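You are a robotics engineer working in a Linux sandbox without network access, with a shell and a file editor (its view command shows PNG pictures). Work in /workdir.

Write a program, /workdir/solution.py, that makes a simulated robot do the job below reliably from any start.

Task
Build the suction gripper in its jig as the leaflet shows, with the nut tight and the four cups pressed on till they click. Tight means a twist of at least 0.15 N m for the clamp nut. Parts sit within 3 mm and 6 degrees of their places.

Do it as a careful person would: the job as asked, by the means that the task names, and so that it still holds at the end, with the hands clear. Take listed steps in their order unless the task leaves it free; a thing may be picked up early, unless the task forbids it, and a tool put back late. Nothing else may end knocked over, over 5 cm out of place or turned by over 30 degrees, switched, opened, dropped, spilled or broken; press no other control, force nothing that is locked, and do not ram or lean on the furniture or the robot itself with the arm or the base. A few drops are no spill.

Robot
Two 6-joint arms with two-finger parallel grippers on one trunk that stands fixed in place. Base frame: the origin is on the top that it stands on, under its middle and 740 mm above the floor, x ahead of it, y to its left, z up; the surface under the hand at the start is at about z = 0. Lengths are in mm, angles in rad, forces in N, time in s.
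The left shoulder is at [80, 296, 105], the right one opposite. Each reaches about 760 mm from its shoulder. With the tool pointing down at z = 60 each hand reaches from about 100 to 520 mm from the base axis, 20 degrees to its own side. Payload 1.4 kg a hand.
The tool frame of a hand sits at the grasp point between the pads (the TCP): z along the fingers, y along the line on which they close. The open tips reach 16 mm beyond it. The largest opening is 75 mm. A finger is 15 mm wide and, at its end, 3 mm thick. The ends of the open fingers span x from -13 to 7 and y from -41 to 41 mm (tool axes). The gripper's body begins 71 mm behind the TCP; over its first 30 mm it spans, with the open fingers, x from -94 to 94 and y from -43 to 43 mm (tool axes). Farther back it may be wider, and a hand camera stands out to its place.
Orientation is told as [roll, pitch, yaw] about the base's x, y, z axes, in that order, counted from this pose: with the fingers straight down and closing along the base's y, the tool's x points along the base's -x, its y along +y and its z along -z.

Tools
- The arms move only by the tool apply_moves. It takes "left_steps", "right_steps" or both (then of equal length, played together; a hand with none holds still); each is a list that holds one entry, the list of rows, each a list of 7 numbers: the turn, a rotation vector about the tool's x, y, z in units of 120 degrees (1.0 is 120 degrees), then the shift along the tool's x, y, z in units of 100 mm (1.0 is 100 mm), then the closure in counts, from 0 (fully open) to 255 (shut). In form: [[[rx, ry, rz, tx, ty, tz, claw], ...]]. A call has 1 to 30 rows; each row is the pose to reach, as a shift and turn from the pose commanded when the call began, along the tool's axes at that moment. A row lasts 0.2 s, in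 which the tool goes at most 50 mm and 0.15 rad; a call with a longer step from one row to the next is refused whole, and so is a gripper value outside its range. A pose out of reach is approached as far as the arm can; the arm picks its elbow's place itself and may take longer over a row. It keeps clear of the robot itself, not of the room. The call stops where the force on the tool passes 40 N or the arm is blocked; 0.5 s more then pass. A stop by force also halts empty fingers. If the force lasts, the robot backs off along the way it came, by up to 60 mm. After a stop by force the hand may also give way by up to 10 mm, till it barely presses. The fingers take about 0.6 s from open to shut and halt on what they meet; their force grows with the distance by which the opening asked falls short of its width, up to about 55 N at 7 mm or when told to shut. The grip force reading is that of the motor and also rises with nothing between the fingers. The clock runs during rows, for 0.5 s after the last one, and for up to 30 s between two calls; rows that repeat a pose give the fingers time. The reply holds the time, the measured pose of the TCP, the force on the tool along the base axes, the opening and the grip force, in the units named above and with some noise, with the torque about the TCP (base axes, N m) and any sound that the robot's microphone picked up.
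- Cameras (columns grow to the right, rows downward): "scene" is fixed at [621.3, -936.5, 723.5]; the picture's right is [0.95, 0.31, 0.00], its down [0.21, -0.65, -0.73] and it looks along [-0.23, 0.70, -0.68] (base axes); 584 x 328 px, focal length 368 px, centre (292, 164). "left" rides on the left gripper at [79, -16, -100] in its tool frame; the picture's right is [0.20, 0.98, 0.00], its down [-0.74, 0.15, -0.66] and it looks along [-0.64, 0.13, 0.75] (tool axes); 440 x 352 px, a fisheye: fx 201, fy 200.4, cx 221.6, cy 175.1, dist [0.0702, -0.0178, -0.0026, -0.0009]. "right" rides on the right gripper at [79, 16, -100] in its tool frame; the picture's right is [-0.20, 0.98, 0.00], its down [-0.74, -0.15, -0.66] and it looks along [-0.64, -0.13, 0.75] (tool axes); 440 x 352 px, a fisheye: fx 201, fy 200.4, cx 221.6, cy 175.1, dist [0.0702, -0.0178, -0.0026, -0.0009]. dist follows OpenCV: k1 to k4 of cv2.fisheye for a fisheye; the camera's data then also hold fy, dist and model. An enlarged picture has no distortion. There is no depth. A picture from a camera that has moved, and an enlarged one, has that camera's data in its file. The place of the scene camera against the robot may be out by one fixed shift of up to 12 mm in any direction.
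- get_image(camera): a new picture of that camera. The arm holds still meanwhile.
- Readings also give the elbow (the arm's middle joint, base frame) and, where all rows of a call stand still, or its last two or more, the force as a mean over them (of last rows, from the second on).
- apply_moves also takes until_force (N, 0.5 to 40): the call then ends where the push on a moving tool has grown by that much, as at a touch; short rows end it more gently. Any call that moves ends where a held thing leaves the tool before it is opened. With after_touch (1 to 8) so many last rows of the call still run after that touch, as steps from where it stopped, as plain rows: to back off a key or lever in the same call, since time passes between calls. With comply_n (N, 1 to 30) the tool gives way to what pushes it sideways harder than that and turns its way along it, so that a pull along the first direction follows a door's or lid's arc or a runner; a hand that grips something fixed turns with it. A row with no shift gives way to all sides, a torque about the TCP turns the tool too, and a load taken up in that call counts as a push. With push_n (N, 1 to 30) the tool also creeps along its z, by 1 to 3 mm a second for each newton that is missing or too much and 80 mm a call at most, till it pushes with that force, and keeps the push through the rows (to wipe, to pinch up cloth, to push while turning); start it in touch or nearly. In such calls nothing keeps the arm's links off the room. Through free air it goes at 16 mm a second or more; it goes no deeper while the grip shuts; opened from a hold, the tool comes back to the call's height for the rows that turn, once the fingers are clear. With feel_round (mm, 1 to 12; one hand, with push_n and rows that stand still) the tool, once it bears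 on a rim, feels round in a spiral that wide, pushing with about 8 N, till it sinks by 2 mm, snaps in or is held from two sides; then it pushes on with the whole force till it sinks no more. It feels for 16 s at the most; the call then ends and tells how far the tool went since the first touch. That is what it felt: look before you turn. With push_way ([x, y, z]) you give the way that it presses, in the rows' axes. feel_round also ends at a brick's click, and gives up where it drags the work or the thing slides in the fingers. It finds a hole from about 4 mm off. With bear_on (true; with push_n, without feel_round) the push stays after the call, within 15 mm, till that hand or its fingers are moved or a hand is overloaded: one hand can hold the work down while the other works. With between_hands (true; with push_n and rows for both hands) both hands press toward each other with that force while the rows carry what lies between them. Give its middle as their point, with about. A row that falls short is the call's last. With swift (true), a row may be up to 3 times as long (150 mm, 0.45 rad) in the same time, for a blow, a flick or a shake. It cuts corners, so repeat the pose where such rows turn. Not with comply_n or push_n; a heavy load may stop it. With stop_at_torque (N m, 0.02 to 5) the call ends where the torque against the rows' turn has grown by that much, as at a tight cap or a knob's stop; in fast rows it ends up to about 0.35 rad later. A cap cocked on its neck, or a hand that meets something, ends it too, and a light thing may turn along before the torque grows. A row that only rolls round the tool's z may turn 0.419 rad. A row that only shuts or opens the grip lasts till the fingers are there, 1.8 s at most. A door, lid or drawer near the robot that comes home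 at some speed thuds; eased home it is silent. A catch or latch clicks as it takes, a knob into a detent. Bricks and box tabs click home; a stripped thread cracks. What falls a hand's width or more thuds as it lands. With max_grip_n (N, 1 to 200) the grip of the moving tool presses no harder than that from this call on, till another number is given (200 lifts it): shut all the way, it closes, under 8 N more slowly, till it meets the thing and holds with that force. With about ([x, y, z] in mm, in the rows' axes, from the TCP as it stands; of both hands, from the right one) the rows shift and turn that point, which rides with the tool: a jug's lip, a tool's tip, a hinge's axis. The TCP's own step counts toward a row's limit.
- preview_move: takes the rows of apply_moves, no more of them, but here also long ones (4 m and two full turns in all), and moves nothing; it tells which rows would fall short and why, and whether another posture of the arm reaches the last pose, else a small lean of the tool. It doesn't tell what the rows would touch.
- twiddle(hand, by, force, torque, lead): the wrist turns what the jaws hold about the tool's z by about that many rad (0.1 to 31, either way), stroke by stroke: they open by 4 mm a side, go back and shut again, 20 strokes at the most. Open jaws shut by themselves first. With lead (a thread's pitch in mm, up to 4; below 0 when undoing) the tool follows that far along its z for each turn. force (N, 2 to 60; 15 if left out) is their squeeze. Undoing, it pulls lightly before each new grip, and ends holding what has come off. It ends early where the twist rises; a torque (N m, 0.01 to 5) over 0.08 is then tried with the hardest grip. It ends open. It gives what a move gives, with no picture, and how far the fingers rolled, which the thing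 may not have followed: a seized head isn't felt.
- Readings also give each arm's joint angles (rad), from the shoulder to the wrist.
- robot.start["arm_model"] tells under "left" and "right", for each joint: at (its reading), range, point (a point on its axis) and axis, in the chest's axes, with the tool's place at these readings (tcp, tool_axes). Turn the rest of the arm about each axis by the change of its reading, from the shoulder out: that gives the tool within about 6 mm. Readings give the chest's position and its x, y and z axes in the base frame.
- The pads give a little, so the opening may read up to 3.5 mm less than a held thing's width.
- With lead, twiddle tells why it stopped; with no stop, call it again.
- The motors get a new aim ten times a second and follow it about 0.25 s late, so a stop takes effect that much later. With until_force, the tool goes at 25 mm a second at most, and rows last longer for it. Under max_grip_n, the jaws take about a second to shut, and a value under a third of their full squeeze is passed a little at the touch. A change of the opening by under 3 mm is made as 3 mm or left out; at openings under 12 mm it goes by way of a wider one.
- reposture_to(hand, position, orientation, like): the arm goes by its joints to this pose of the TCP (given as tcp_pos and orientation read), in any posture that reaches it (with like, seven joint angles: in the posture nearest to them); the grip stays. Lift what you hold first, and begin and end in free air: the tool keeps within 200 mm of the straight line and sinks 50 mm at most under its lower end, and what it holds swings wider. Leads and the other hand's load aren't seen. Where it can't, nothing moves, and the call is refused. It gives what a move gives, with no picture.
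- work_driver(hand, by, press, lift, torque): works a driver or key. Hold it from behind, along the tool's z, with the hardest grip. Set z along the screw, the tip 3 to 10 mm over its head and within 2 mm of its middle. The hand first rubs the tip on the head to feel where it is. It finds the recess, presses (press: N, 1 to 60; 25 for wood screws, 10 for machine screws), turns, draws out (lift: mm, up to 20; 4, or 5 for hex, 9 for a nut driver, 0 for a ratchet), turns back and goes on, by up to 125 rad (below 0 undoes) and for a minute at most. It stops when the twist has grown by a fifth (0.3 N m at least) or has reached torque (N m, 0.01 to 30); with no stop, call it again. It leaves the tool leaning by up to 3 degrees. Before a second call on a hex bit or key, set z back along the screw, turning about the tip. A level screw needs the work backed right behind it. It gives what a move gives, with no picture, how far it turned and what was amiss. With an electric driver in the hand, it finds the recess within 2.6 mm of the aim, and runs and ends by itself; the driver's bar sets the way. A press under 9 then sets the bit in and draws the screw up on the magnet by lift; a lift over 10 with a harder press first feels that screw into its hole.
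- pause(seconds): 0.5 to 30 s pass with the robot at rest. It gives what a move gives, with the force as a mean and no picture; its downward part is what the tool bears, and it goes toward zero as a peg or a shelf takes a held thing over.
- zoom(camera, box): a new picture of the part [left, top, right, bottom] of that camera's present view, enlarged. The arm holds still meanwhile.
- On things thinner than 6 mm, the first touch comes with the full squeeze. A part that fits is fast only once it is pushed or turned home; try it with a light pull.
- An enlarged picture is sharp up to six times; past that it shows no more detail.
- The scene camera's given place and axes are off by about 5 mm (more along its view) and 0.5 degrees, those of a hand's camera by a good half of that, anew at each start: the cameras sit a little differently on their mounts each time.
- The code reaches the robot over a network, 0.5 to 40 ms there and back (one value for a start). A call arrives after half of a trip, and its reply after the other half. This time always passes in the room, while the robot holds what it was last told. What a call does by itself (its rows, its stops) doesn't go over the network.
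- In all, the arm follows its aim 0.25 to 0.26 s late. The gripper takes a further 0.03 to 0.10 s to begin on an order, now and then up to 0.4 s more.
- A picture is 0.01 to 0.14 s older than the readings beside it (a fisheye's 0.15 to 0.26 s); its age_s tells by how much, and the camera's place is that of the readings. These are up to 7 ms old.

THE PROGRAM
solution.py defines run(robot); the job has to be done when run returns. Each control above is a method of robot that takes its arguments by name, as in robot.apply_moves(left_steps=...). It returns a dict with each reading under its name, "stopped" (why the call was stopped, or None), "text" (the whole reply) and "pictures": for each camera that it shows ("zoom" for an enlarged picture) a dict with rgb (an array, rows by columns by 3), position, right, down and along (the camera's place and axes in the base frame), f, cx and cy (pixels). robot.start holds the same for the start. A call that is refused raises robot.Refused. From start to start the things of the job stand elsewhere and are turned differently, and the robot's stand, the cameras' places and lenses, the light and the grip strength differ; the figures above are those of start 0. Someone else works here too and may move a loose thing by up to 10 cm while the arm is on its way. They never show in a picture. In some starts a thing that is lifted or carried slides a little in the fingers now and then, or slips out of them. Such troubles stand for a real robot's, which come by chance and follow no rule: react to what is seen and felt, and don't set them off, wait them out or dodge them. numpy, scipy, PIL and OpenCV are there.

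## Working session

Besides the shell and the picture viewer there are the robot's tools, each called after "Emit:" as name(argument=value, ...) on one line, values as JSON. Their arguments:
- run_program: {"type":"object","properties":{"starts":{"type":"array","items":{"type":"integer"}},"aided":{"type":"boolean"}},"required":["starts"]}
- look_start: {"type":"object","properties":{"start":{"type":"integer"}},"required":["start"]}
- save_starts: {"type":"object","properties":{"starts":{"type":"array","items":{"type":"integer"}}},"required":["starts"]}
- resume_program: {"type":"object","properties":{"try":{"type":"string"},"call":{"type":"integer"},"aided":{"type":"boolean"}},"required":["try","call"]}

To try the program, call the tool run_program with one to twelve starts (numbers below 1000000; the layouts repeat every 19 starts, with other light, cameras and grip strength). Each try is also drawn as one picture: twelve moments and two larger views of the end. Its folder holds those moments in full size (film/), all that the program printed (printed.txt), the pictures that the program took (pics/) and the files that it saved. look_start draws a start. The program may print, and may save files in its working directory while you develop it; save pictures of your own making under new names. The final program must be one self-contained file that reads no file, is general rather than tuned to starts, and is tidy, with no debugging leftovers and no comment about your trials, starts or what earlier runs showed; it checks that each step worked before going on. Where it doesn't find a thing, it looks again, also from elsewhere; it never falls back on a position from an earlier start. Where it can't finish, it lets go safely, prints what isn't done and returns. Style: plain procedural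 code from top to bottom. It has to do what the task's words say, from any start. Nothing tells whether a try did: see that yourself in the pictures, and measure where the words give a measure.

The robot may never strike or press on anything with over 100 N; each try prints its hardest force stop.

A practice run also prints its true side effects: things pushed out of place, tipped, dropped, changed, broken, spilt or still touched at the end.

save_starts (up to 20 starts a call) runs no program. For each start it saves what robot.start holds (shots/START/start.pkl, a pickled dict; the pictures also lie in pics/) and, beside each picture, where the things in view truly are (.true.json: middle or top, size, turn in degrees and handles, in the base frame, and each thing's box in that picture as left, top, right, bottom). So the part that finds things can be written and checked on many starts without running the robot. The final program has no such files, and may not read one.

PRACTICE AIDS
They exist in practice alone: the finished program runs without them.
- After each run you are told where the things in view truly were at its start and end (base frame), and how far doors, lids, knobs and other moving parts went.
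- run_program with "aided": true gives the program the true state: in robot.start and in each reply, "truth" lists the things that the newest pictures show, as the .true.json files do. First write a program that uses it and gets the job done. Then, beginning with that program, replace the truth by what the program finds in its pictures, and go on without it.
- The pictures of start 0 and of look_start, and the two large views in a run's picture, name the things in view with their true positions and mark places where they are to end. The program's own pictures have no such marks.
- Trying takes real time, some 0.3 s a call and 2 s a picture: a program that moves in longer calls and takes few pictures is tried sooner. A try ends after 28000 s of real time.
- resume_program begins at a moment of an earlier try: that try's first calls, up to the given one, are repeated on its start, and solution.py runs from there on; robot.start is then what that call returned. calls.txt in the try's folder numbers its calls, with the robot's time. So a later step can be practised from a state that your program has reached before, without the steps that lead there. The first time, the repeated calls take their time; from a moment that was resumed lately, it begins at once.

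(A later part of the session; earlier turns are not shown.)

```bash
cd /workdir && cat src/10_base.py src/20_shapes.py src/25_kinds.py
```

```text
import contextlib
import itertools
import re

import cv2
import numpy as np
from scipy import ndimage
from scipy.optimize import least_squares
from scipy.spatial.transform import Rotation

HANDS = ("left", "right")
S = {}  # everything that the program has learnt about the robot and the table


# ---------------------------------------------------------------- geometry

def shift(x, y=0.0, z=0.0):
    T = np.eye(4)
    T[:3, 3] = x if np.ndim(x) else (x, y, z)
    return T


def turn(axis, angle):
    """Rotation about axis 0, 1 or 2; angle may be an array."""
    angle = np.asarray(angle, float)
    T = np.zeros(angle.shape + (4, 4))
    i, j = (axis + 1) % 3, (axis + 2) % 3
    T[..., axis, axis] = T[..., 3, 3] = 1
    T[..., i, i] = T[..., j, j] = np.cos(angle)
    T[..., j, i] = np.sin(angle)
    T[..., i, j] = -np.sin(angle)
    return T


def motion(v):
    """Pose from a shift (mm) and a rotation vector (rad)."""
    T = shift(v[:3])
    T[:3, :3] = cv2.Rodrigues(np.array(v[3:], float))[0]
    return T


def vector(T):
    return np.r_[T[:3, 3], Rotation.from_matrix(T[:3, :3]).as_rotvec()]


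def inv(T):
    return np.linalg.inv(T)


def moved(T, points):
    return np.asarray(points, float) @ T[:3, :3].T + T[:3, 3]


def upright(x, y, yaw=0.0, z=0.0):
    return shift(x, y, z) @ turn(2, yaw)


def yaw_of(T):
    return np.arctan2(T[1, 0], T[0, 0])


def lean_of(T):
    return np.arccos(np.clip(T[2, 2], -1, 1))


def wrap(angle, period=2 * np.pi):
    return (angle + period / 2) % period - period / 2


def norm(v):
    return np.linalg.norm(v, axis=-1)


def unit(v):
    return v / (norm(v)[..., None] + 1e-12)


def between(A, B, part):
    """The pose that lies this part of the straight way from A to B."""
    return A @ motion(part * vector(inv(A) @ B))


# -------------------------------------------------------------- kinematics

DOWN = np.diag([-1.0, 1.0, -1.0, 1.0])
AXES = (2, 1, 1, 1, 0, 2)
LINKS = ((20, 0, 0), (0, 0, 264), (-60, 0, 245), (0, 0, 74), (0, 0, 0), (44, 0, 166.2))
Q_LOW = np.array([-2.5, -1.5, 0.45, -1.50, -1.45, -1.99])
Q_HIGH = np.array([2.5, 2.0, 2.95, 1.50, 1.45, 1.99])


def link_frames(hand, q):
    """The frame at the far end of each link; the last one is the tool's."""
    q = np.asarray(q, float)
    T, frames = shift(S[hand]["base"]), []
    for j in range(6):
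        T = T @ turn(AXES[j], q[..., j]) @ shift(*LINKS[j])
        frames.append(T)
    return frames


def forward(hand, q):
    return link_frames(hand, q)[-1]


def inverse(hand, T):
    """Joint angles for a tool pose, or for many; NaN where it is too far."""
    R = T[..., :3, :3]
    wrist = T[..., :3, 3] - R @ np.array(LINKS[5]) - S[hand]["base"]
    swing = np.arctan2(wrist[..., 1], wrist[..., 0])
    M = turn(2, -swing)[..., :3, :3] @ R
    pitch = np.arctan2(M[..., 0, 2], M[..., 2, 2]) % (2 * np.pi)
    r = np.hypot(wrist[..., 0], wrist[..., 1]) - LINKS[0][0] - LINKS[3][2] * np.sin(pitch)
    z = wrist[..., 2] - LINKS[3][2] * np.cos(pitch)
    upper, fore = LINKS[1][2], np.hypot(LINKS[2][0], LINKS[2][2])
    with np.errstate(invalid="ignore"):
        bend = np.arccos((r * r + z * z - upper ** 2 - fore ** 2) / (2 * upper * fore))
    shoulder = np.arctan2(r, z) - np.arctan2(fore * np.sin(bend), upper + fore * np.cos(bend))
    elbow = bend + np.arctan2(-LINKS[2][0], LINKS[2][2])
    return np.stack([swing, shoulder, elbow, pitch - shoulder - elbow,
                     -np.arcsin(np.clip(M[..., 1, 2], -1, 1)),
                     np.arctan2(M[..., 1, 0], M[..., 1, 1])], -1)


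def in_range(q, margin=0.0):
    return np.all((q >= Q_LOW + margin) & (q <= Q_HIGH - margin), axis=-1)


def jacobian(hand, q):
    """Shift (mm) and turn (rad) of the TCP in base axes for each rad of a joint."""
    frames = [shift(S[hand]["base"])] + link_frames(hand, q)
    axes = np.array([frames[j + 1][:3, AXES[j]] for j in range(6)])
    levers = np.array([frames[6][:3, 3] - frames[j][:3, 3] for j in range(6)])
    return np.vstack([np.cross(axes, levers).T, axes.T])


# ------------------------------------------------------------------ shapes
# A shape is a list of convex solids, each with the colour it has in soft light.

WHITE, TABLE, BLACK, STEEL = (165, 165, 158), (78, 80, 82), (30, 30, 31), (135, 136, 137)
BRASS, ORANGE, BLUE, RED = (115, 85, 20), (150, 72, 22), (15, 55, 115), (112, 16, 12)
FINGER, DARK, GREEN = (45, 45, 45), (60, 60, 60), (20, 75, 40)


def solid(low, high, colour, frame=np.eye(4), step=2.5, marks=3, sunk=0.0):
    """The solid between two anticlockwise rings of corners, with points along its edges.

    marks says which edges count: none (0), those of the lower ring (1), or all (3).
    sunk says how much lower they truly lie, as at the foot of a chamfer.
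    """
    low, high = moved(frame, low), moved(frame, high)
    n = len(low)
    nxt = np.roll(np.arange(n), -1)
    sides = unit(np.cross(high[nxt] - low, high - low[nxt]))
    caps = [unit(np.cross(ring - ring.mean(0), ring[nxt] - ring.mean(0)).sum(0)) for ring in (low, high)]
    normals = np.vstack([sides, -caps[0], caps[1]])
    corners = np.vstack([low, high])
    edges = []
    for i in range(n):
        for a, b, face in ((low[i], low[nxt[i]], n), (high[i], high[nxt[i]], n + 1), (low[i], high[i], (i - 1) % n))[:marks]:
            count = max(1, round(norm(b - a) / step))
            edges += [np.r_[a + (b - a) * (k + 0.5) / count, unit(b - a), normals[i], normals[face], sunk]
                      for k in range(count)]
    middle = (corners.min(0) + corners.max(0)) / 2
    return dict(normals=normals, offsets=(corners @ normals.T).max(0), corners=corners, middle=middle,
                radius=norm(corners - middle).max(), colour=np.array(colour, float),
                edges=np.array(edges).reshape(-1, 13))


def placed(shape, T):
    """A shape moved into other axes."""
    R = T[:3, :3].T
    return [dict(part, normals=part["normals"] @ R, offsets=part["offsets"] + part["normals"] @ R @ T[:3, 3],
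                 corners=moved(T, part["corners"]), middle=moved(T, part["middle"]),
                 edges=np.c_[moved(T, part["edges"][:, :3]), (part["edges"][:, 3:12].reshape(-1, 3) @ R).reshape(-1, 9),
                             part["edges"][:, 12]])
            for part in shape]


def ring(radius, z, x=0.0, y=0.0, n=28):
    a = (np.arange(n) + 0.5) * 2 * np.pi / n
    return np.c_[x + radius * np.cos(a), y + radius * np.sin(a), np.full(n, float(z))]


def oblong(x0, x1, y0, y1, z, rounding=0.0):
    points = []
    for k, (x, y) in enumerate(((x1, y1), (x0, y1), (x0, y0), (x1, y0))):
        centre = np.array([x, y]) - rounding * np.sign([x - (x0 + x1) / 2, y - (y0 + y1) / 2])
        for a in (k + np.linspace(0, 1, 4 if rounding else 1)) * np.pi / 2:
            points.append([*(centre + rounding * np.array([np.cos(a), np.sin(a)])), z])
    return np.array(points)


def block(x0, x1, y0, y1, z0, z1, colour, rounding=0.0, **more):
    return [solid(oblong(x0, x1, y0, y1, z0, rounding), oblong(x0, x1, y0, y1, z1, rounding), colour, **more)]


def turned(profile, colour, x=0.0, y=0.0, n=28, **more):
    """A round body from its (radius, height) profile."""
    return [solid(ring(r0, z0, x, y, n), ring(r1, z1, x, y, n), colour, **more)
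            for (r0, z0), (r1, z1) in zip(profile, profile[1:]) if z1 > z0]


def bore(radius, z, colour, x=0.0, y=0.0, shade=0.4, sunk=0.0):
    """The mouth of a hole, as a dark disc."""
    return turned([(radius, z), (radius, z + 0.02)], shade * np.array(colour), x, y, n=20, marks=1, step=1.5, sunk=sunk)


def across(profile, colour, z, n=20):
    """A round body that lies along x at height z."""
    return turned(profile, colour, n=n, frame=shift(0, 0, z) @ turn(1, np.pi / 2))


def hull(x0, x1, y0, y1, z0, z1, rounding=0.0, frame=np.eye(4)):
    """A box with rounded upright edges, for keeping clear of: its pose, half sizes and rounding."""
    low, high = np.array([x0, y0, z0], float), np.array([x1, y1, z1], float)
    return frame @ shift((low + high) / 2), (high - low) / 2, rounding


def drum(radius, z0, z1, frame=np.eye(4)):
    return hull(-radius, radius, -radius, radius, z0, z1, radius, frame)


def filled(hulls, margin=0.0):
    """Hulls as a shape that can hide other things."""
    return [s for T, (x, y, z), rounding in hulls
            for s in block(-x - margin, x + margin, -y - margin, y + margin, -z - margin, z + margin, FINGER,
                           0.9 * rounding, frame=T, marks=0)]


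def fingers(gap):
    """Both fingers in the tool's axes, from their back edge, front edge, recess and thickness at each depth."""
    shape = []
    for side in (1, -1):
        cuts = [oblong(back, front, *sorted((side * (gap / 2 + recess), side * (gap / 2 + thick))), z)
                for z, back, front, recess, thick in FINGER_CUTS]
        shape += [solid(low, high, FINGER, step=1.5, marks=3 * (k < 3)) for k, (high, low) in enumerate(zip(cuts, cuts[1:]))]
    return shape + block(-94, 10, -70, 70, -101, -64, FINGER, marks=0)


FINGER_CUTS = ((16, 1, 5.5, 0, 1.5), (13.5, -7, 7, 0, 2), (-12, -28, 7, 0, 6.5), (-42, -45, 7, 1.8, 19), (-64, -58, 7, 2, 30))
SEATS = ((95, 0), (-95, 0), (0, 60), (0, -60))
FLOOR = 10.5  # height of the bottom of the jig's holes
SHEET = shift(0, -96, 0) @ turn(0, 1.082)  # the leaflet's face on its stand
COIL = np.array([[7 * np.cos(2 * np.pi * t), 7 * np.sin(2 * np.pi * t), 1 + 5.5 * np.clip(t, 0, 4)] for t in np.arange(-0.5, 5, 0.05)])
MAST = shift(0, 0, 85) @ turn(1, -0.3)

# tint: the map in which a kind stands out; middle: a point well inside it; size: its radius seen from above;
# folds: how often it fits onto itself in one turn (0 for a round thing); rough: how blurred its outline is (mm).
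KINDS = {
    "jig": dict(
        tint="light", middle=(0, 0, 23), size=140, folds=2, hulls=[hull(-120, 120, -82, 82, 0, 23, 10)],
        shape=block(-120, 120, -82, 82, FLOOR, 23, WHITE, 10, step=6) + block(-120, 120, -82, 82, 0, FLOOR, BLACK, 10, marks=0)
        + block(-25.4, 25.4, -25.4, 25.4, 23, 23.02, DARK, marks=1, sunk=1)
        + [s for x, y in SEATS for s in bore(9.4, 23, WHITE, x, y, sunk=0.9)]),
    "leaflet": dict(
        tint="busy", middle=(0, -26, 131), size=220, folds=1, hulls=[hull(-210, 210, 0, 300, -120, 0, frame=SHEET)],
        shape=block(-210, 210, 0, 297, -1, 0, WHITE, frame=SHEET, step=8)),
    "wall": dict(hulls=[hull(-2000, 2000, 0, 900, -800, 1500)], shape=[]),
    "tray": dict(
        tint="green", middle=(0, 0, 20), size=65, folds=0, hulls=[drum(72, 0, 32), drum(36, 0, 72)],
        shape=turned([(55, 0), (55, 28)], GREEN)),
    "mast": dict(
        tint="light", middle=(0, 0, 30), size=55, folds=0,
        hulls=[drum(60, 0, 42), drum(45, 0, 110), drum(30, 0, 900, MAST)], shape=turned([(55, 0), (55, 38)], STEEL)),
    "hub": dict(
        tint="light", middle=(0, 0, 22), size=35, folds=4, hulls=[hull(-25, 25, -25, 25, 0, 22), drum(7, 0, 69)],
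        shape=block(-24.9, 24.9, -24.9, 24.9, 0.4, 21.7, STEEL)
        + turned([(7, 21.7), (7, 57.5), (4.6, 58.4), (4, 58.4), (4, 67.7), (3, 69)], STEEL, step=1.5)),
    "stem": dict(
        tint="brass", middle=(0, 0, 16), size=9, folds=0, hulls=[drum(9, 0, 22), drum(5, 0, 71)],
        shape=turned([(8.2, 0), (9, 0.8), (9, 21.9), (5, 21.9), (5, 61.4), (4, 62.4), (4, 69.9), (2.9, 71)], BRASS, step=1.5)),
    "long arm": dict(
        tint="blue", middle=(0, 0, 12), size=110, folds=2, hulls=[hull(-110, 110, -12, 12, 0, 16)],
        shape=block(-110, -12.5, -12, 12, 0, 16, BLUE) + block(12.5, 110, -12, 12, 0, 16, BLUE)
        + block(-12.5, 12.5, -12, 12, 0, 8, BLUE) + bore(7.9, 8, BLUE) + bore(5.7, 16, BLUE, 95) + bore(5.7, 16, BLUE, -95)),
    "short arm": dict(
        tint="red", middle=(0, 0, 12), size=76, folds=2, hulls=[hull(-12, 12, -75, 75, 0, 16), hull(-3, 3, -20, 20, 0, 22)],
        shape=block(-12, 12, -75, -12.5, 0, 16, RED) + block(-12, 12, 12.5, 75, 0, 16, RED)
        + block(-12, 12, -12.5, 12.5, 8, 16, RED) + bore(7.9, 16, RED) + bore(5.7, 16, RED, 0, 60) + bore(5.7, 16, RED, 0, -60)
        + [s for y in (17, -17) for s in turned([(2.5, 16), (2.5, 22)], STEEL, 0, y, n=10, marks=0)]),
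    "ejector": dict(
        tint="dark", middle=(0, 0, 14), size=30, folds=1, hulls=[hull(-15, 15, -24, 24, 0, 22), hull(-29, 38, -8, 8, 3, 19)],
        shape=block(-14.9, 14.9, -24, 24, 0, 22, BLACK, 3) + across([(5, 15), (5, 17)], STEEL, 11)
        + across([(7, 17), (8, 18), (8, 36.9), (7, 37.9)], WHITE, 11)
        + across([(5.5, -26), (5.5, -15)], BRASS, 11) + across([(5.5, -29), (5.5, -26)], BLUE, 11)
        + bore(7.5, 22, BLACK) + bore(3, 22, BLACK, 0, 17) + bore(3, 22, BLACK, 0, -17)),
    "nut": dict(
        tint="brass", middle=(0, 0, 12), size=15, folds=0, rough=1.3, hulls=[drum(15, 0, 18)],
        shape=turned([(8.3, 0), (8.3, 5), (14.9, 5), (14.9, 17), (14, 18)], BRASS, step=1.5) + bore(4.3, 18, BRASS, sunk=0.7)),
    "spring": dict(
        tint="busy", middle=(0, 0, 12), size=8, folds=0, rough=1.0, hulls=[drum(8, 0, 24)],
        shape=turned([(7.8, 0.5), (7.8, 23.3)], STEEL, step=1.5) + bore(6, 23.3, STEEL, shade=0.6)),
    "cup": dict(
        tint="orange", middle=(0, 0, 22), size=20, folds=0, hulls=[drum(20, 10, 31), drum(10, 0, 31)],
        shape=turned([(10, 0), (10, 10), (17, 14.6), (17, 15.2), (11.3, 20), (20, 30), (20, 30.8)], ORANGE, step=1.5)),
}
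```

```bash
cd /workdir && cat src/30_vision.py src/35_find.py
```

```text
# ------------------------------------------------------------------ vision

def prepared(picture, pose=None):
    """Adds the camera's pose and the picture as lightness and two white-balanced colour planes."""
    told = shift(picture["position"])
    told[:3, :3] = Rotation.from_matrix(np.c_[picture["right"], picture["down"], picture["along"]]).as_matrix()
    rgb = picture["rgb"].astype(np.float32)
    sample = rgb[::4, ::4].reshape(-1, 3)
    sample = sample[(np.ptp(sample, axis=1) < 0.3 * sample.max(1)) & (sample.min(1) > 25) & (sample.max(1) < 250)]
    if len(sample) > 200:
        rgb /= np.median(sample / sample.mean(1, keepdims=True), axis=0).astype(np.float32)
    return dict(picture, told=told, pose=told if pose is None else pose, balanced=rgb, planes=planes_of(rgb),
                size=rgb.shape[1::-1], tints={})


def planes_of(rgb):
    return rgb @ np.array([[0.3, 1, 0.5], [0.55, -1, 0.5], [0.15, 0, -1]], np.float32)


def project(picture, points):
    """Pixels of points given in the camera's own axes."""
    x, y, z = np.moveaxis(np.asarray(points, float), -1, 0)
    if picture.get("model") == "fisheye":
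        r = np.hypot(x, y) + 1e-9
        t = np.minimum(np.arctan2(r, z), 1.4)
        scale = t * np.polyval([*picture["dist"][::-1], 1], t * t) / r
    else:
        scale = 1 / np.maximum(z, 1e-3)
    return np.stack([picture["f"] * scale * x + picture["cx"] - 0.5,
                     picture.get("fy", picture["f"]) * scale * y + picture["cy"] - 0.5], -1)


def pixels(picture, points):
    return project(picture, moved(inv(picture["pose"]), points))


def inside(picture, uv, border=2.0):
    return np.all((uv >= border) & (uv <= np.array(picture["size"]) - 1 - border), axis=-1)


def sampled(image, uv):
    flat = np.ascontiguousarray(uv, np.float32).reshape(-1, uv.shape[-2], 2)
    values = cv2.remap(image, flat, None, cv2.INTER_LINEAR, borderMode=cv2.BORDER_REPLICATE)
    return values.reshape(uv.shape[:-1] + image.shape[2:])


def cast(eye, rays, bodies):
    """Distance to, and shaded colour of, what each ray meets among (shape, pose) bodies."""
    depth, colour = np.full(len(rays), 1e9), np.tile(np.array(TABLE, float), (len(rays), 1))
    for shape, T in bodies:
        origin, local = moved(inv(T), eye), rays @ T[:3, :3]
        for part in shape:
            towards = part["middle"] - origin
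            near = np.flatnonzero((local @ towards) ** 2 > towards @ towards - part["radius"] ** 2)
            if not len(near):
                continue
            slope = local[near] @ part["normals"].T
            t = (part["offsets"] - part["normals"] @ origin) / np.where(np.abs(slope) < 1e-9, 1e-9, slope)
            entries = np.where(slope < -1e-9, t, -1e9)
            enter, leave = entries.max(1), np.where(slope >= -1e-9, t, 1e9).min(1)
            hit = (enter < leave) & (enter > 0) & (enter < depth[near])
            up = part["normals"][entries.argmax(1)[hit]] @ T[2, :3]
            depth[near[hit]] = enter[hit]
            colour[near[hit]] = part["colour"] * (0.62 + 0.38 * np.maximum(up, -0.5))[:, None]
    return depth, colour


def outline(picture, shape, T, others, most=500, faint=False):
    """Visible edge points of a shape: own coordinates, normals in the picture, and the change of colour across.

    With faint, it includes the stretches of the silhouette that have much the colour of what lies behind.
    """
    eye = picture["pose"][:3, 3]
    edges = np.vstack([part["edges"] for part in shape])
    sight = moved(inv(T), eye) - edges[:, :3]
    front = np.c_[np.sum(sight * edges[:, 6:9], 1), np.sum(sight * edges[:, 9:12], 1)] > 0
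    crease = front.all(1) & (np.sum(edges[:, 6:9] * edges[:, 9:12], 1) < 0.6)
    edges = edges[(front[:, 0] != front[:, 1]) | crease]
    edges = edges[inside(picture, pixels(picture, moved(T, edges[:, :3])), 4)]
    edges = edges[np.linspace(0, len(edges) - 1, min(len(edges), 2 * most)).astype(int)]
    points, along = moved(T, edges[:, :3]), edges[:, 3:6] @ T[:3, :3].T
    reach = norm(points - eye)
    across = unit(np.cross(along, points - eye))
    uv = pixels(picture, points)
    tangent = unit(pixels(picture, points + 0.1 * along) - uv)
    normal = np.c_[-tangent[:, 1], tangent[:, 0]]
    px_per_mm = np.sum((pixels(picture, points + 0.1 * across) - uv) * normal, 1) / 0.1
    aside = across / np.where(np.abs(px_per_mm) < 1e-3, 1e-3, px_per_mm)[:, None]
    rays = unit(points - eye + np.array([-2.5, -0.3, 0.3, 2.5])[:, None, None] * aside)
    depth, colour = cast(eye, rays.reshape(-1, 3), [(shape, T), *others])
    depth, colour = depth.reshape(4, -1), planes_of(colour.reshape(4, -1, 3))
    change = colour[2] - colour[1]
    clean = np.maximum(norm(colour[0] - colour[1]), norm(colour[3] - colour[2])) < 0.45 * np.maximum(norm(change), 12)
    marked = (norm(change) > 12) | (faint & (np.ptp(depth[1:3], axis=0) > 4))
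    keep = clean & marked & (depth[1:3].max(0) > reach - 0.3 - norm(aside))
    return edges[keep, :3] - edges[keep, 12:] * [0, 0, 1], normal[keep], change[keep]


def responses(picture, uv, normal, change, reach):
    """How strongly the picture shows the expected change at each half pixel along the normals.

    With no change given, any counts, lightness most: that is exact on shiny things, whose rims lose their colour.
    """
    steps = np.arange(-reach - 2, reach + 2.1, 0.5)
    line = uv[:, None] + steps[:, None] * normal[:, None]
    tangent = np.c_[-normal[:, 1], normal[:, 0]][:, None]
    profile = sum(sampled(picture["planes"], line + k * tangent) for k in (-1.2, 0, 1.2)) / 3
    slope = ndimage.gaussian_filter1d(profile, 1.8, axis=1, order=1) * 2
    if change is None:
        response = norm(slope * [1, 0.35, 0.35])
    else:
        coloured = norm(change[:, 1:]) > 25
        response = np.einsum("nsc,nc->ns", slope, unit(change * np.where(coloured[:, None], [0.05, 1, 1], [1, 0, 0])))
        response[~coloured] -= 0.5 * norm(slope[~coloured][..., 1:])
    response[~inside(picture, line, 1)] = 0
    return steps[4:-4], response[:, 4:-4]


def matches(picture, uv, normal, change, reach):
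    """Offset along each normal to the likeliest edge, and its strength."""
    steps, response = responses(picture, uv, normal, change, reach)
    peak = (response[:, 1:-1] > response[:, :-2]) & (response[:, 1:-1] >= response[:, 2:])
    merit = np.where(peak, np.minimum(response[:, 1:-1], 25) * np.exp(-(steps[1:-1] / reach) ** 2), 0)
    best, rows = merit.argmax(1) + 1, np.arange(len(uv))
    a, b, c = response[rows, best - 1], response[rows, best], response[rows, best + 1]
    return steps[best] + 0.25 * np.clip((a - c) / np.minimum(a - 2 * b + c, -1e-6), -1, 1), np.where(merit.max(1) > 0, b, 0)


def fit_pose(pictures, shape, T0, spread, others=(), reaches=(8, 4, 2.5), frame=None, start=np.zeros(6), most=500, finish=()):
    """Moves a shape until its edges lie on those in the pictures.

    spread says how far it may be from T0, in mm and rad along the axes of frame (its own, if none is given).
    Returns the pose, the share of its edges that were found, their number, and the pose's covariance.
    """
    frame = T0 if frame is None else frame
    x, rest = np.array(start, float), inv(frame) @ T0
    prior, nudges = np.diag(1 / np.square(spread)), np.diag([0.01] * 3 + [1e-4] * 3)
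    share, count, stiffness = 0.0, 0, prior
    for stage, reach in enumerate([*reaches, *finish]):
        T, found = frame @ motion(x) @ rest, []
        for picture in pictures:
            points, normal, change = outline(picture, shape, T, others, most, stage >= len(reaches))
            if len(points):
                uv = pixels(picture, moved(T, points))
                offset, strength = matches(picture, uv, normal, change if stage < len(reaches) else None, reach)
                found.append((picture, points, normal, np.sum(uv * normal, 1) + offset, strength))
        if not found:
            return T, 0.0, 0, inv(prior)
        strength = np.concatenate([f[4] for f in found])
        trust = np.clip((strength - 1) / 3, 0, 1)

        def misses(v):
            P = frame @ motion(v) @ rest
            return np.concatenate([np.sum(pixels(f[0], moved(P, f[1])) * f[2], 1) - f[3] for f in found])

        for scale in np.geomspace(0.6 * reach, max(0.15 * reach, 0.5), 4):
            miss = misses(x)
            J = np.array([(misses(x + nudge) - miss) / nudge.sum() for nudge in nudges])
            weight = trust / (1 + (miss / scale) ** 2) ** 2 / (2 * scale) ** 2
            stiffness = (J * weight) @ J.T + prior
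            x = x - np.linalg.solve(stiffness, (J * weight) @ miss + prior @ x)
        good = (np.abs(misses(x)) < 0.48 * reach) & (strength > 1.8)
        share, count = good.mean(), int(good.sum())
    return frame @ motion(x) @ rest, share, count, inv(stiffness)


def fit_coil(picture, T0, spread, others, frame):
    """Moves a spring until its wire lies on the bright ridges of a picture; returns its pose and how well it fits."""
    eye, middle = picture["pose"][:3, 3], moved(T0, [0, 0, 12])
    blur = max(0.5 * scale_at(picture, middle), 0.5)
    light = np.log(picture["planes"][..., 0] + 4)
    ridges = np.tanh((cv2.GaussianBlur(light, (0, 0), blur) - cv2.GaussianBlur(light, (0, 0), 3 * blur)) / 0.08)
    mask, gleam = open_view(picture, others), 0.7 * unit(unit(eye - middle) + [0, 0, 1])
    sizes = np.r_[spread, 2]
    x = S["dice"].uniform(-1.6, 1.6, (3000, 7)) * sizes
    for narrow in (0.8, 0.5, 0.3, 0.15):
        own = COIL @ (inv(frame) @ T0 @ turn(2, x[:, 6]))[:, :3, :3].transpose(0, 2, 1) + (inv(frame) @ T0)[:3, 3]
        own = own @ Rotation.from_rotvec(x[:, 3:6]).as_matrix().transpose(0, 2, 1) + x[:, None, :3]
        wire = moved(frame, own) + gleam
        uv, gaps = pixels(picture, wire), pixels(picture, wire - 2.75 * T0[:3, 2])
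        seen = sampled(mask, uv) * sampled(mask, gaps)
        merit = ((sampled(ridges, uv) - sampled(ridges, gaps)) * seen).sum(1) / np.maximum(seen.sum(1), 60)
        order = np.argsort(0.004 * np.square(x / sizes)[:, :6].sum(1) - merit)
        best, share = x[order[0]], 1.8 * merit[order[0]]
        x = np.repeat(x[order[:25]], 24, 0)
        x[1:] += narrow * S["dice"].normal(size=x[1:].shape) * np.minimum(sizes, [1, 1, 1, 0.06, 0.06, 0.06, 0.5])
    return frame @ motion(best[:6]) @ inv(frame) @ T0 @ turn(2, best[6]), share


def narrowing(picture, kind, T, reach):
    """How far to seek a thing's edges (pixels) in each round of a fit, beginning with reach (mm)."""
    scale = scale_at(picture, moved(T, KINDS[kind]["middle"]))
    last = max(2.5, KINDS[kind].get("rough", 0.55) * scale)
    first = max(1.2 * last, reach * scale)
    return np.geomspace(first, last, 3 + int(np.log2(first / last)))


def fit_kind(picture, kind, T0, spread, others, reach, frame):
    """Fits a thing whose edges lie within reach (mm) of where they are at T0; returns its pose and how well it fits."""
    if kind == "spring":
        return fit_coil(picture, T0, spread, others, frame)
    return fit_pose([picture], KINDS[kind]["shape"], T0, spread, others, narrowing(picture, kind, T0, reach), frame)[:2]


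# ----------------------------------------------------------- finding things

HUES = {"red": (-14, 11, 0.5), "orange": (13, 33, 0.5), "brass": (35, 58, 0.42), "green": (61, 170, 0.3), "blue": (195, 230, 0.5)}
ENOUGH = {"light": 0.25, "dark": 0.35, "busy": 0.25}  # how much a thing has to stand out; 0.5 for a colour


def tint_of(rgb, tint):
    """How much each pixel has of a colour, of lightness or of darkness."""
    hue, saturation, value = cv2.split(cv2.cvtColor(rgb.astype(np.float32), cv2.COLOR_RGB2HSV))
    if tint in HUES:
        low, high, least = HUES[tint]
        off = np.abs(wrap(hue - (low + high) / 2, 360)) - (high - low) / 2
        return np.clip(0.5 - off / 4, 0, 1) * np.clip((saturation - least) * 8 + 0.5, 0, 1) * (value > 12)
    return np.log(value + 4) * (-1 if tint == "dark" else 1)


def tint_map(picture, tint, px_per_mm):
    """A picture's map of one tint; "busy" is fine detail, such as print or a spring's wire."""
    blur = 2 ** np.clip(np.round(np.log2(0.6 * px_per_mm) * 2) / 2, -0.5, 2) if tint == "busy" else 0.7
    if (tint, blur) not in picture["tints"]:
        if tint == "busy":
            light = np.log(picture["planes"][..., 0] + 4)
            detail = np.abs(cv2.GaussianBlur(light, (0, 0), blur) - cv2.GaussianBlur(light, (0, 0), 2.5 * blur))
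            values = np.clip(cv2.GaussianBlur(detail, (0, 0), 1.5 * blur) / 0.05, 0, 1)
        else:
            values = tint_of(cv2.GaussianBlur(picture["balanced"], (0, 0), blur), tint)
        picture["tints"][tint, blur] = values.astype(np.float32)
    return picture["tints"][tint, blur]


def open_view(picture, bodies):
    """1 where none of the bodies covers the picture."""
    mask = np.ones(picture["size"][::-1], np.uint8)
    for shape, T in bodies:
        for part in shape:
            corners = moved(inv(picture["pose"]) @ T, part["corners"])
            ahead, behind = corners[corners[:, 2] > 10], corners[corners[:, 2] <= 10]
            a, b = np.repeat(ahead, len(behind), 0), np.tile(behind, (len(ahead), 1))
            corners = np.vstack([ahead, a + (b - a) * (10 - a[:, 2:]) / (b[:, 2:] - a[:, 2:])])
            if len(corners):
                cv2.fillConvexPoly(mask, cv2.convexHull(np.clip(project(picture, corners), -3e4, 3e4).astype(np.int32)), 0)
    return cv2.copyMakeBorder(mask[1:-1, 1:-1], 1, 1, 1, 1, cv2.BORDER_CONSTANT).astype(np.float32)


def rays_through(picture, uv):
    local = np.concatenate([(uv + 0.5 - [picture["cx"], picture["cy"]]) / picture["f"], np.ones_like(uv[..., :1])], -1)
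    return unit(local @ picture["pose"][:3, :3].T)


def at_height(picture, uv, z):
    eye, ray = picture["pose"][:3, 3], rays_through(picture, uv)
    return eye + ray * (z - eye[2]) / ray[..., 2:]


def scale_at(picture, point):
    return picture["f"] / max(moved(inv(picture["pose"]), point)[2], 20)


def blobs(picture, mask, kind, centre, reach, height):
    """Spots at a height over the table where a blob of the kind's tint and size shows, the clearest first."""
    size, tint = KINDS[kind]["size"], KINDS[kind]["tint"]
    step = np.clip(size / 5, 2.5, 6)
    line = np.arange(-reach - 2 * size, reach + 2 * size, step)
    grid = np.stack([*np.meshgrid(centre[0] + line, centre[1] + line), np.full((len(line),) * 2, height)], -1)
    uv = pixels(picture, grid)
    seen = sampled(mask, uv)
    values = sampled(tint_map(picture, tint, scale_at(picture, [*centre[:2], 0])), uv) * seen
    (inner, cover), (outer, wide) = [[cv2.GaussianBlur(m, (0, 0), k * size / step) for m in (values, seen)] for k in (0.45, 1.4)]
    merit = np.where((cover > 0.3) & (norm(grid[..., :2] - centre[:2]) < reach), inner / (cover + 1e-6) - outer / (wide + 1e-6), 0)
    peaks = (merit == ndimage.maximum_filter(merit, int(1.5 * size / step) | 1)) & (merit > 0.03)
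    return grid[peaks][np.argsort(-merit[peaks])]


def slide(picture, mask, kind, T, reach):
    """Slides a thing's silhouette over its map; returns how well it stands out at best, and the pose there."""
    shape, tint = KINDS[kind]["shape"], KINDS[kind]["tint"]
    middle = moved(T, KINDS[kind]["middle"])
    scale = scale_at(picture, middle)
    corners = pixels(picture, moved(T, np.vstack([part["corners"] for part in shape])))
    low, high = corners.min(0), corners.max(0)
    cell = (high - low).max() / 36
    rim, spare = 4, int(np.clip(reach * scale / cell, 2, 40))
    uv = np.stack(np.meshgrid(*[np.arange(a - (rim + spare) * cell, b + (rim + spare) * cell, cell) for a, b in zip(low, high)]), -1)
    rays = rays_through(picture, uv[spare:-spare, spare:-spare])
    depth, colour = cast(picture["pose"][:3, 3], rays.reshape(-1, 3), [(shape, T)])
    body = (depth < 1e8).reshape(rays.shape[:2]).astype(np.uint8)
    around = cv2.dilate(body, np.ones((2 * rim - 1,) * 2, np.uint8)) - body
    if tint != "busy":
        shown = tint_of(colour.reshape(rays.shape), tint)
        body = body * (shown > shown[0, 0] + 0.3)
    seen = sampled(mask, uv)
    values = sampled(tint_map(picture, tint, scale), uv) * seen
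    (inner, cover), (outer, wide) = [[cv2.matchTemplate(m, np.float32(w / max(w.sum(), 1)), cv2.TM_CCORR) for m in (values, seen)]
                                     for w in (body, around)]
    merit = np.where((cover > 0.45) & (wide > 0.3), (inner / (cover + 1e-6) - outer / (wide + 1e-6)) * np.minimum(cover + 0.3, 1), -1)
    row, column = np.unravel_index(merit.argmax(), merit.shape)
    there = at_height(picture, pixels(picture, middle) + (np.array([column, row]) - spare) * cell, middle[2])
    return merit.max(), shift(there - middle) @ T


def find(picture, kind, centre, reach, hiding, rests=(np.eye(4),), most=1, sureness=2.0):
    """The things of a kind within reach of a spot, as (merit, pose), the surest first.

    hiding are the bodies that may cover them; sureness is how well the table's height is known (mm).
    """
    about, mask, found = KINDS[kind], open_view(picture, hiding), []
    height = np.mean([moved(rest, about["middle"])[2] for rest in rests])
    for blob in blobs(picture, mask, kind, np.asarray(centre, float), reach, height)[:3 * most + 3]:
        trials = []
        for rest in rests:
            folds = about["folds"] if lean_of(rest) < 0.1 else 1
            for yaw in np.arange(0, 2 * np.pi / folds - 0.01, np.pi / 12) if folds else [0]:
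                T = turn(2, yaw) @ rest
                T = shift(*(blob - moved(T, about["middle"]))[:2]) @ T
                trials.append(slide(picture, mask, kind, T, 0.8 * about["size"] + 2))
        trials.sort(key=lambda trial: -trial[0])
        fits = []
        for standing, T in trials[:2]:
            if standing > ENOUGH.get(about["tint"], 0.5) and standing > 0.85 * trials[0][0]:
                T, share = settle_on_table(picture, kind, T, hiding, 0.08 * about["size"] + 2, sureness)
                fits.append((share, standing, T))
        if fits:
            share, standing, T = max(fits, key=lambda fit: fit[0])
            if all(norm(T[:2, 3] - other[:2, 3]) > about["size"] for _, _, other in found):
                found.append((share, standing, T))
    return sorted(found, key=lambda f: -f[0])


def settle_on_table(picture, kind, T, hiding, reach, sureness, thorough=False):
    """Fits a thing that rests on a level surface and lies within reach (mm) of T."""
    spread = [2 * reach, 2 * reach, sureness, sureness / 800, sureness / 800, 0.3 if KINDS[kind]["folds"] or lean_of(T) > 0.1 else 1e-4]
    starts = [T, T @ turn(2, np.pi)] if kind == "ejector" else [T]  # its dark body alone doesn't tell which way round it is
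    best = T, 0.0
    for x, y in ((0, 0), (1, 0), (-1, 0), (0, 1), (0, -1)):
        for P in shift(x * reach, y * reach) @ np.array(starts):
            best = max(best, fit_kind(picture, kind, P, spread, hiding, reach, shift(moved(P, KINDS[kind]["middle"]))), key=lambda fit: fit[1])
        if best[1] > 0.75 or not thorough:
            break
    return best
```

```bash
cd /workdir && cat src/40_arm.py
```

```text
# ---------------------------------------------------- where the hands truly are
# The readings are off by a turn in each joint, the sag of the shoulder, and the seats of the arm and the gripper.

SAG = 1.8e-5  # rad for each mm of reach
DOUBT = np.r_[[0.06] * 6, 0.5, 20, 20, 6, 0.008, 0.008, 0.02, [8] * 3, [0.01] * 3]
SHOULDER = np.array([0, 1, 0, 0, 0, 0])


def note(reply):
    """Takes in the readings and sounds of a reply."""
    for hand, side in zip(HANDS, (-1, 1)):
        read = np.eye(4)
        read[:3, :3] = Rotation.from_euler("xyz", reply[hand + "_orientation"]).as_matrix()
        read = shift(reply[hand + "_tcp_pos"]) @ read @ DOWN
        q = (np.delete(reply[hand + "_joint angles"], 2) - [0, 0, 0, 0, np.pi / 2, 0]) * [side, 1, 1, 1, side, side]
        rough, weight = forward(hand, q), np.array([20] * 3 + [3000] * 3)
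        miss = np.r_[read[:3, 3] - rough[:3, 3], vector(read @ inv(rough))[3:]] * weight
        J = jacobian(hand, q) * weight[:, None]
        S[hand].update(q=q + np.linalg.solve(J.T @ J + 1e6 * np.eye(6), J.T @ miss), gap=reply[hand + "_finger_gap"],
                       force=np.array(reply[hand + "_wrist_force"]), torque=np.array(reply[hand + "_ft_torque"]))
    S["heard"] += " ".join(line for line in reply["text"].splitlines() if not re.match(r"(left|right)(_| joints)|chest |t:", line))
    S["t"] = reply["t"]  # dev
    return reply


def reach_of(q):
    """How far out the wrist is; the shoulder's load grows with it."""
    return LINKS[1][2] * np.sin(q[..., 1:2]) + LINKS[2][2] * np.sin(q[..., 1:2] + q[..., 2:3] - 0.24)


def true_frames(hand, q=None):
    arm = S[hand]
    q = (arm["q"] if q is None else q) + arm["offsets"]
    frames = [arm["stand"] @ F for F in link_frames(hand, q + arm["sag"] * reach_of(q))]
    return frames[:5] + [frames[5] @ arm["mount"]]


def tool_at(hand, q=None):
    """The true pose of the tool, now or at other angles."""
    return true_frames(hand, q)[5]


def angles_for(hand, T):
    arm = S[hand]
    q = inverse(hand, inv(arm["stand"]) @ T @ inv(arm["mount"]))
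    return q - arm["sag"] * reach_of(q) - arm["offsets"]


def adopt(hand, errors):
    arm = S[hand]
    arm.update(errors=errors, offsets=errors[:6], sag=SAG * (1 + errors[6]) * SHOULDER,
               stand=shift(arm["base"]) @ motion(errors[7:13]) @ shift(-arm["base"]),
               mount=arm["told lens"] @ motion(errors[13:]) @ inv(arm["lens"]))


def learn_errors(hand):
    """Fits an arm's errors to its sightings of the jig, and to the heights at which it saw parts stand."""
    arm = S[hand]
    q, seen, weights = (np.array([s[key] for s in arm["sightings"]]) for key in ("q", "seen", "weight"))
    levels = np.reshape(arm["levels"], (-1, 9))

    def misses(errors):
        adopt(hand, errors)
        off = inv(S["jig"]["pose"]) @ tool_at(hand, q) @ arm["lens"] @ seen
        off = np.c_[off[:, :3, 3], Rotation.from_matrix(off[:, :3, :3]).as_rotvec()]
        up = (tool_at(hand, levels[:, :6]) @ arm["lens"])[:, 2]
        heights = np.sum(up[:, :3] * levels[:, 6:], 1) + up[:, 3]
        return np.r_[np.einsum("nij,ni->nj", weights, off).ravel(), heights / 0.8, errors / DOUBT]

    adopt(hand, least_squares(misses, arm["errors"], x_scale=DOUBT, loss="soft_l1", f_scale=2, max_nfev=25).x)
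    S["rms"] = misses(arm["errors"])[:-19].std()  # dev


# ------------------------------------------------------------ keeping clear

FOOT_ZONE = [drum(38, 0, 170), hull(-44, 44, -116, 116, -50, 62, 38), hull(-50, 50, -81, 81, 0, 82, 49)]
MAST_ZONE = [drum(58, -50, 53), drum(25, 0, 100), drum(26, 0, 900, MAST)]
FOREARM = np.array([(0, 0, z, 38) for z in range(-245, 1, 49)] + [(60, 0, -245, 46), (55, 0, -205, 42)], float)


def arm_hulls(hand, q=None):
    F = true_frames(hand, q)
    foot = S[hand]["stand"] @ shift(*S[hand]["base"][:2])
    return [drum(48, 0, 150, foot), hull(-40, 40, -105, 105, 0, 4, frame=foot), drum(42, -264, 45, F[1]),
            hull(-40, 105, -42, 42, -285, -165, frame=F[2]), drum(38, -245, 40, F[2]), drum(50, -74, 45, F[3]),
            drum(40, -200, -100, F[5] @ shift(-44)), hull(-94, 10, -70, 70, -101, -42, frame=F[5]),
            hull(-45, 7, -55, 55, -42, 16, frame=F[5]), hull(0, 95, -30, 30, -135, -85, frame=F[5])]


def gripper_balls(hand, gap):
    """The gripper as balls (x, y, z, radius) in the tool's axes; those of the fingers are mere points."""
    cuts, balls = np.array(FINGER_CUTS[::-1]), []
    for z in (16, 13.5, 8, 1, -6, -13, -22, -32, -42):
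        back, front, recess, thick = (np.interp(z, cuts[:, 0], cuts[:, k]) for k in range(1, 5))
        balls += [(x, side * (gap / 2 + y), z, 0) for x in np.linspace(back, front, 2 + int((front - back) / 14))
                  for y in (recess, thick) for side in (1, -1)]
    for x in np.linspace(-83, -1, 5):
        balls += [(x, y, -55, 14) for y in np.linspace(-1, 1, 5) * (gap / 2 + 19)]
        balls += [(x, y, -82, 20) for y in (-27, 0, 27)]
    camera = S[hand]["lens"][:3, 3]
    balls += [(*(camera + (camera - [-10, 0, -135]) * -k / 5), 13) for k in range(1, 5)]
    return np.array(balls + [(*(camera + [4, 0, -5]), 18), (-44, 0, -125, 40), (-44, 0, -175, 46), (-44, 0, -235, 52)])


def load_balls(kind, grip):
    """A held part as balls in the tool's axes."""
    balls = []
    for T, half, rounding in KINDS[kind]["hulls"]:
        radius = min(half)
        lines = [np.linspace(radius - h, h - radius, 1 + int(np.ceil(2 * (h - radius) / max(radius, 8)))) for h in half]
        balls += [(*centre, radius) for centre in moved(grip @ T, np.stack(np.meshgrid(*lines), -1).reshape(-1, 3))]
    return np.array(balls)


def thing_hulls(but=()):
    things = [thing for thing in S["things"] if thing["state"] != "held" and not any(thing is b for b in but)]
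    return [(thing["pose"] @ T, half, rounding) for thing in things for T, half, rounding in KINDS[thing["kind"]]["hulls"]]


def other_of(hand):
    return HANDS[1 - HANDS.index(hand)]


def obstacles(hand, but=()):
    """The hulls of all that a hand has to keep clear of on its way."""
    other = arm_hulls(other_of(hand))
    return thing_hulls(but) + other[:2] + [(T, half + 15, r + 15) for T, half, r in other[2:]] + arm_hulls(hand)[:2]


def surroundings(hand, but=()):
    """The hulls round a hand at work, the robot's own zone apart; the other arm is taken as parked out of the way."""
    return thing_hulls([*but, *things("mast")]) + [drum(62, 120, 460, shift(*S[other_of(hand)]["base"][:2]))]


def distances(points, one_hull):
    T, half, rounding = one_hull
    d = np.abs((points - T[:3, 3]) @ T[:3, :3]) - half + [rounding, rounding, 0]
    flat = np.hypot(np.maximum(d[..., 0], 0), np.maximum(d[..., 1], 0)) + np.minimum(np.maximum(d[..., 0], d[..., 1]), 0) - rounding
    return np.hypot(np.maximum(flat, 0), np.maximum(d[..., 2], 0)) + np.minimum(np.maximum(flat, d[..., 2]), 0)


def clearance(tools, balls, hulls, most=30.0):
    """For each tool pose, how far its balls stay from the hulls (up to most), and from the table."""
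    points = balls[:, :3] @ tools[:, :3, :3].transpose(0, 2, 1) + tools[:, None, :3, 3]
    middle = np.array([-10, 0, -70])
    middles, extent = tools[:, :3, :3] @ middle + tools[:, :3, 3], (norm(balls[:, :3] - middle) + balls[:, 3]).max()
    lowest, room = (points[..., 2] - balls[:, 3]).min(1), np.full(len(tools), most)
    for one in hulls:
        top = one[0][2, 3] + np.abs(one[0][2, :3]) @ one[1]
        near = np.flatnonzero((distances(middles, one) < extent + room) & (lowest < top + room))
        room[near] = np.minimum(room[near], (distances(points[near], one) - balls[:, 3]).min(1, initial=most))
    return room, lowest


def own_room(hand, q, gap):
    """For each set of angles, how far the arm stays outside the zone that the robot keeps free round its own body."""
    F, balls = link_frames(hand, q), gripper_balls(hand, gap)
    balls[balls[:, 0] > 25, 3] -= 7  # the robot allows for less of the camera
    feet = [(shift(*S[side]["base"][:2]) @ T, half, rounding) for side in HANDS for T, half, rounding in FOOT_ZONE]
    return np.minimum.reduce([clearance(F[5], balls, feet + MAST_ZONE)[0], clearance(F[2], FOREARM, MAST_ZONE)[0] - 8,
                              clearance(inv(F[1]) @ F[5], balls, [drum(60, -264, 45)])[0]])


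def balls_now(hand, gap=None):
    arm = S[hand]
    balls = gripper_balls(hand, max(arm["gap"], gap or 0))
    return np.vstack([balls, load_balls(arm["load"]["kind"], arm["grip"])]) if arm["load"] else balls


def spaced(hand, corners, mm, rad):
    """Joint angles along straight legs between corners, with steps of the tool no longer than given."""
    path = [corners[0]]
    for a, b in zip(corners, corners[1:]):
        T = forward(hand, np.linspace(a, b, 5))
        cosine = (np.einsum("nij,nij->n", T[1:, :3, :3], T[:-1, :3, :3]) - 1) / 2
        steps = 4 * max(norm(np.diff(T[:, :3, 3], axis=0)).max() / mm, np.arccos(np.clip(cosine, -1, 1)).max() / rad)
        path += list(np.linspace(a, b, 1 + max(1, int(np.ceil(steps))))[1:])


def way_to(hand, goal, gap=None):
    """Corners of a way through the joints' angles that rises over the small things and keeps clear of the rest."""
    start, balls, hulls = S[hand]["q"], balls_now(hand, gap), obstacles(hand)
    others = hulls[:-2]

    def is_clear(corners):
        path = spaced(hand, corners, 12, 0.08)
        tools = tool_at(hand, path)
        room, lowest = clearance(tools, balls, hulls)
        gone = np.r_[0, np.cumsum(norm(np.diff(tools[:, :3, 3], axis=0)))]
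        aside = [norm(tools[:, :2, 3] - tools[end, :2, 3]) for end in (0, -1)]
        wanted = np.minimum.reduce([room[0] - 2 + 0.1 * gone, room[-1] - 2 + 0.1 * (gone[-1] - gone), np.full(len(path), 22)])
        height = np.minimum.reduce([lowest[0] - 4 + 0.5 * aside[0], lowest[-1] - 4 + 0.5 * aside[1], np.full(len(path), 92)])
        if (room < wanted).any() or (lowest < height).any():
            return False
        own = np.minimum(own_room(hand, path, max(S[hand]["gap"], gap or 0)), clearance(true_frames(hand, path)[2], FOREARM, others)[0])
        return own.min() >= min(own[0] - 1, own[-1] - 1, 3)

    def lifted(q, lift, fold):
        return np.clip(q + np.array([0, -lift - fold, fold, 0, 0, 0]), Q_LOW, Q_HIGH)

    ways = [[start, goal]]
    for lift, fold in itertools.product((0.08, 0.16, 0.3, 0.5), (0, 0.3, 0.7)):
        a, b = lifted(start, lift, fold), lifted(goal, lift, fold)
        ways += [[start, a, goal], [start, b, goal], [start, a, b, goal]]
    ways.sort(key=lambda way: np.abs(np.diff(way, axis=0) * [1, 1.5, 1.2, 0.6, 0.5, 0.5]).max(1).sum() + 0.05 * len(way))
    for _ in range(150):
        lift, fold = S["dice"].uniform(0.05, 0.5, 2), S["dice"].uniform(-0.2, 0.8, 2)
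        middle = np.clip((start + goal) / 2 + S["dice"].normal([0, -0.6, 0.2, 0, 0, 0], [0.4, 0.3, 0.4, 0.3, 0.3, 0.6]), Q_LOW, Q_HIGH)
        ways.append([start, lifted(start, lift[0], fold[0]), middle, lifted(goal, lift[1], fold[1]), goal])
    return next((way for way in ways if is_clear(np.array(way))), None)


# ------------------------------------------------------------------- moving

STIFFNESS = np.array([80, 80, 80, 10, 10, 10]) * 1000  # N mm for each rad
FRICTION = np.array([[9, 0, 14, 20, 17, 14], [9, 0, 20, 23, 17, 14]]) / 1000


def lag(q, way):
    """How far friction holds each joint behind its order, going forward (1) or back (-1)."""
    load = np.maximum(reach_of(q), 180) * SHOULDER / 1e6
    return way * np.where(way > 0, FRICTION[0] + 65 * load, FRICTION[1] + 90 * load)


def claw_for(gap):
    return int(np.clip(round(255 * (1 - gap / 75)), 0, 255))


def reset_aim(hand):
    """Orders the arm to where it is, so that its commanded pose is known again."""
    arm = S[hand]
    T = forward(hand, arm["q"])
    angles = Rotation.from_matrix((T @ DOWN)[:3, :3]).as_euler("xyz")
    arm["aim"] = arm["q"]
    with contextlib.suppress(S["robot"].Refused):  # an arm that has stopped short of its own body is ordered there already
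        note(S["robot"].reposture_to(hand=hand, position=T[:3, 3].tolist(), orientation=angles.tolist()))


def send(hand, orders, gap=None, **options):
    """Plays joint orders as rows; gap is the opening asked. Returns False where a call was cut short."""
    arm = S[hand]
    if gap is not None:
        arm["claw"] = claw_for(gap)
    orders = spaced(hand, [arm["aim"], *np.clip(orders, Q_LOW - 0.03, Q_HIGH + 0.03)], 46, 0.14)[1:]
    for rows in np.array_split(orders, -(-len(orders) // 30)):
        steps = [vector(step) for step in inv(forward(hand, arm["aim"])) @ forward(hand, rows)]
        steps = [[*(v[3:] / np.radians(120)), *(v[:3] / 100), arm["claw"]] for v in steps]
        before = len(S["heard"])
        reply = note(S["robot"].apply_moves(**{hand + "_steps": [steps]}, **options))
        arm["aim"] = rows[-1]
        data("send", hand, rows, arm["q"], arm["force"], arm["gap"])  # dev
        if re.sub(r"stops so far: \d+(, the hardest at \d+ N)?", "", S["heard"][before:]).strip(): log("HEARD", S["heard"][before:])  # dev
        if "commanded pose is now the measured one" in S["heard"][before:]:
            arm["aim"] = arm["q"]
            return False
        if reply["stopped"] or re.search("short|out of reach", S["heard"][before:]) or np.abs(arm["q"] - arm["aim"]).max() > 0.07:
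            log("RESYNC", reply["stopped"], (arm["q"] - arm["aim"]) * 1000)  # dev
            reset_aim(hand)
            return False
    return True


def follow(hand, path, gap=None, lead=0.0, **options):
    """Moves along a path of joint angles, leading each joint by its friction, and comes to rest at the end."""
    led = path[1:] + lag(path[1:], np.tanh(np.diff(path, axis=0) * max(len(path) - 1, 1) / 0.004))
    return send(hand, np.array([*led, led[-1], path[-1]]) + lead, gap, **options)


def travel(hand, goal, gap=None):
    """Goes to joint angles by a clear way. Returns whether it got there."""
    way = way_to(hand, goal, gap)
    if way is None: log("no way", hand, S[hand]["q"], goal)  # dev
    return way is not None and follow(hand, spaced(hand, way, 38, 0.115), gap)


def glide(hand, T, gap=None, step=15.0):
    """Goes to a tool pose in a straight line, as nearly as the joints allow."""
    now = tool_at(hand)
    way = vector(inv(now) @ T)
    count = int(np.ceil(max(norm(way[:3]) / step, norm(way[3:]) / 0.08, 1)))
    path = angles_for(hand, np.array([between(now, T, k / count) for k in range(1, count + 1)]))
    path = np.clip(path[~np.isnan(path).any(1)], Q_LOW - 0.02, Q_HIGH + 0.02)
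    return len(path) > 0 and follow(hand, np.vstack([S[hand]["q"], path]), gap)


def lowered(hand, q, depth):
    """The angles at which the shoulder alone has lowered the tool by depth."""
    return q - depth * SHOULDER / jacobian(hand, q)[2, 1]


def sink(hand, depth):
    """Lowers the tool by the shoulder alone, so that no other joint slips."""
    q = S[hand]["q"]
    path = np.linspace(q, lowered(hand, q, depth), 2 + int(abs(depth) / 3))[1:]
    led = path + lag(path, SHOULDER * np.sign(depth))
    return send(hand, [*led, led[-1], path[-1]])


def bearing(hand, point, force, twist=0.0):
    """How far the orders have to lead the joints for a point of the tool to press with a force and twist (N mm)."""
    J = jacobian(hand, S[hand]["q"])
    torque = np.cross(tool_at(hand)[:3, :3] @ point, force) + [0, 0, twist]
    return np.r_[force, torque] @ J / STIFFNESS


def wiggle(hand, point, push, side, twist=0.0):
    """Presses a point of the tool down while a side force goes round, which shakes a part down a chamfer."""
    q, angles = S[hand]["q"], np.arange(16) * np.pi / 4
    down = q + lag(q, SHOULDER) + bearing(hand, point, [0, 0, -push])
    rows = [down + bearing(hand, point, [side * np.cos(a), side * np.sin(a), 0], twist * np.sin(1.5 * a)) for a in angles]
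    return send(hand, [down, *rows, down, down])


def miss_of(hand, T, points):
    """How far points of the tool will be from their places at T, once it has sunk to that height."""
    drop = tool_at(hand)[2, 3] - T[2, 3]
    then = tool_at(hand, lowered(hand, S[hand]["q"], drop))
    return max(norm(moved(then, points) - moved(T, points)).max(), 25 * norm(vector(inv(then) @ T)[3:]))


def settle(hand, T, height, tolerance, points, rounds=5):
    """Brings the tool to where it has only to sink by height to be at T. Returns how far it will miss.

    It makes the same short descent again and again and corrects its aim each time.
    All joints turn in that descent, so none sticks, and it ends nearly alike each time.
    """
    arm, goal = S[hand], angles_for(hand, T)
    if np.isnan(goal).any():
        return np.inf
    goal, run = lowered(hand, goal, -height), np.array([0.016, 0.03, 0.016, 0, 0, 0.025])
    J = jacobian(hand, goal)[:2]
    run[3:5] = np.clip(np.linalg.lstsq(J[:, 3:5], -J @ run, rcond=None)[0], -0.05, 0.05)
    trace = []  # dev
    for attempt in range(rounds):
        end = goal + arm["bias"]
        back, ramp = end - run + lag(end, -np.sign(run)), np.linspace(end - run, end, 6) + lag(end, np.sign(run))
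        send(hand, [(arm["q"] + 2 * back) / 3, back, *ramp, ramp[-1], end])
        arm["bias"] = np.clip(arm["bias"] + (goal - arm["q"]) * max(0.8 - 0.2 * attempt, 0.45), -0.02, 0.02)
        trace.append(round(float(miss_of(hand, T, points)), 1))  # dev
        if miss_of(hand, T, points) < tolerance * (1 + 0.15 * attempt):
            break
    log("   settle", trace, arm["bias"] * 1000)  # dev
    return miss_of(hand, T, points)


def backing(tools):
    """The way in which a tool leaves a part, for each mm of height: straight up, or along its fingers if it is tipped backward."""
    return np.where(tools[..., 2, :1] > 0.05, tools[..., :3, 2] / tools[..., 2, 2:3], [0, 0, 1])


def backed(tools, height):
    poses = tools.copy()
    poses[..., :3, 3] += height * backing(tools)
    return poses


def above(hand, T, height, gap):
    """A tool pose this much over T; where the arm can't be there, it is tipped or shifted a little."""
    outward, poses = turn(2, np.arctan2(*(T[:2, 3] - S[hand]["base"][:2])[::-1])), []
    for tip, out in ((0, 0), (0.1, 0), (0, -10), (0, 10), (0.2, 0), (0, -25), (0, 25), (0.3, 0), (0, -45), (0, 45), (0.2, 30), (0.45, 0)):
        P = shift(out * outward[:3, 0]) @ backed(T, height)
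        P[:3, :3] = (outward @ turn(1, -tip) @ inv(outward) @ T)[:3, :3]
        poses.append(P)
    q = angles_for(hand, np.array(poses))
    able = in_range(q) * (1 + (own_room(hand, np.nan_to_num(q), gap) > 0))
    return poses[able.argmax()]
```

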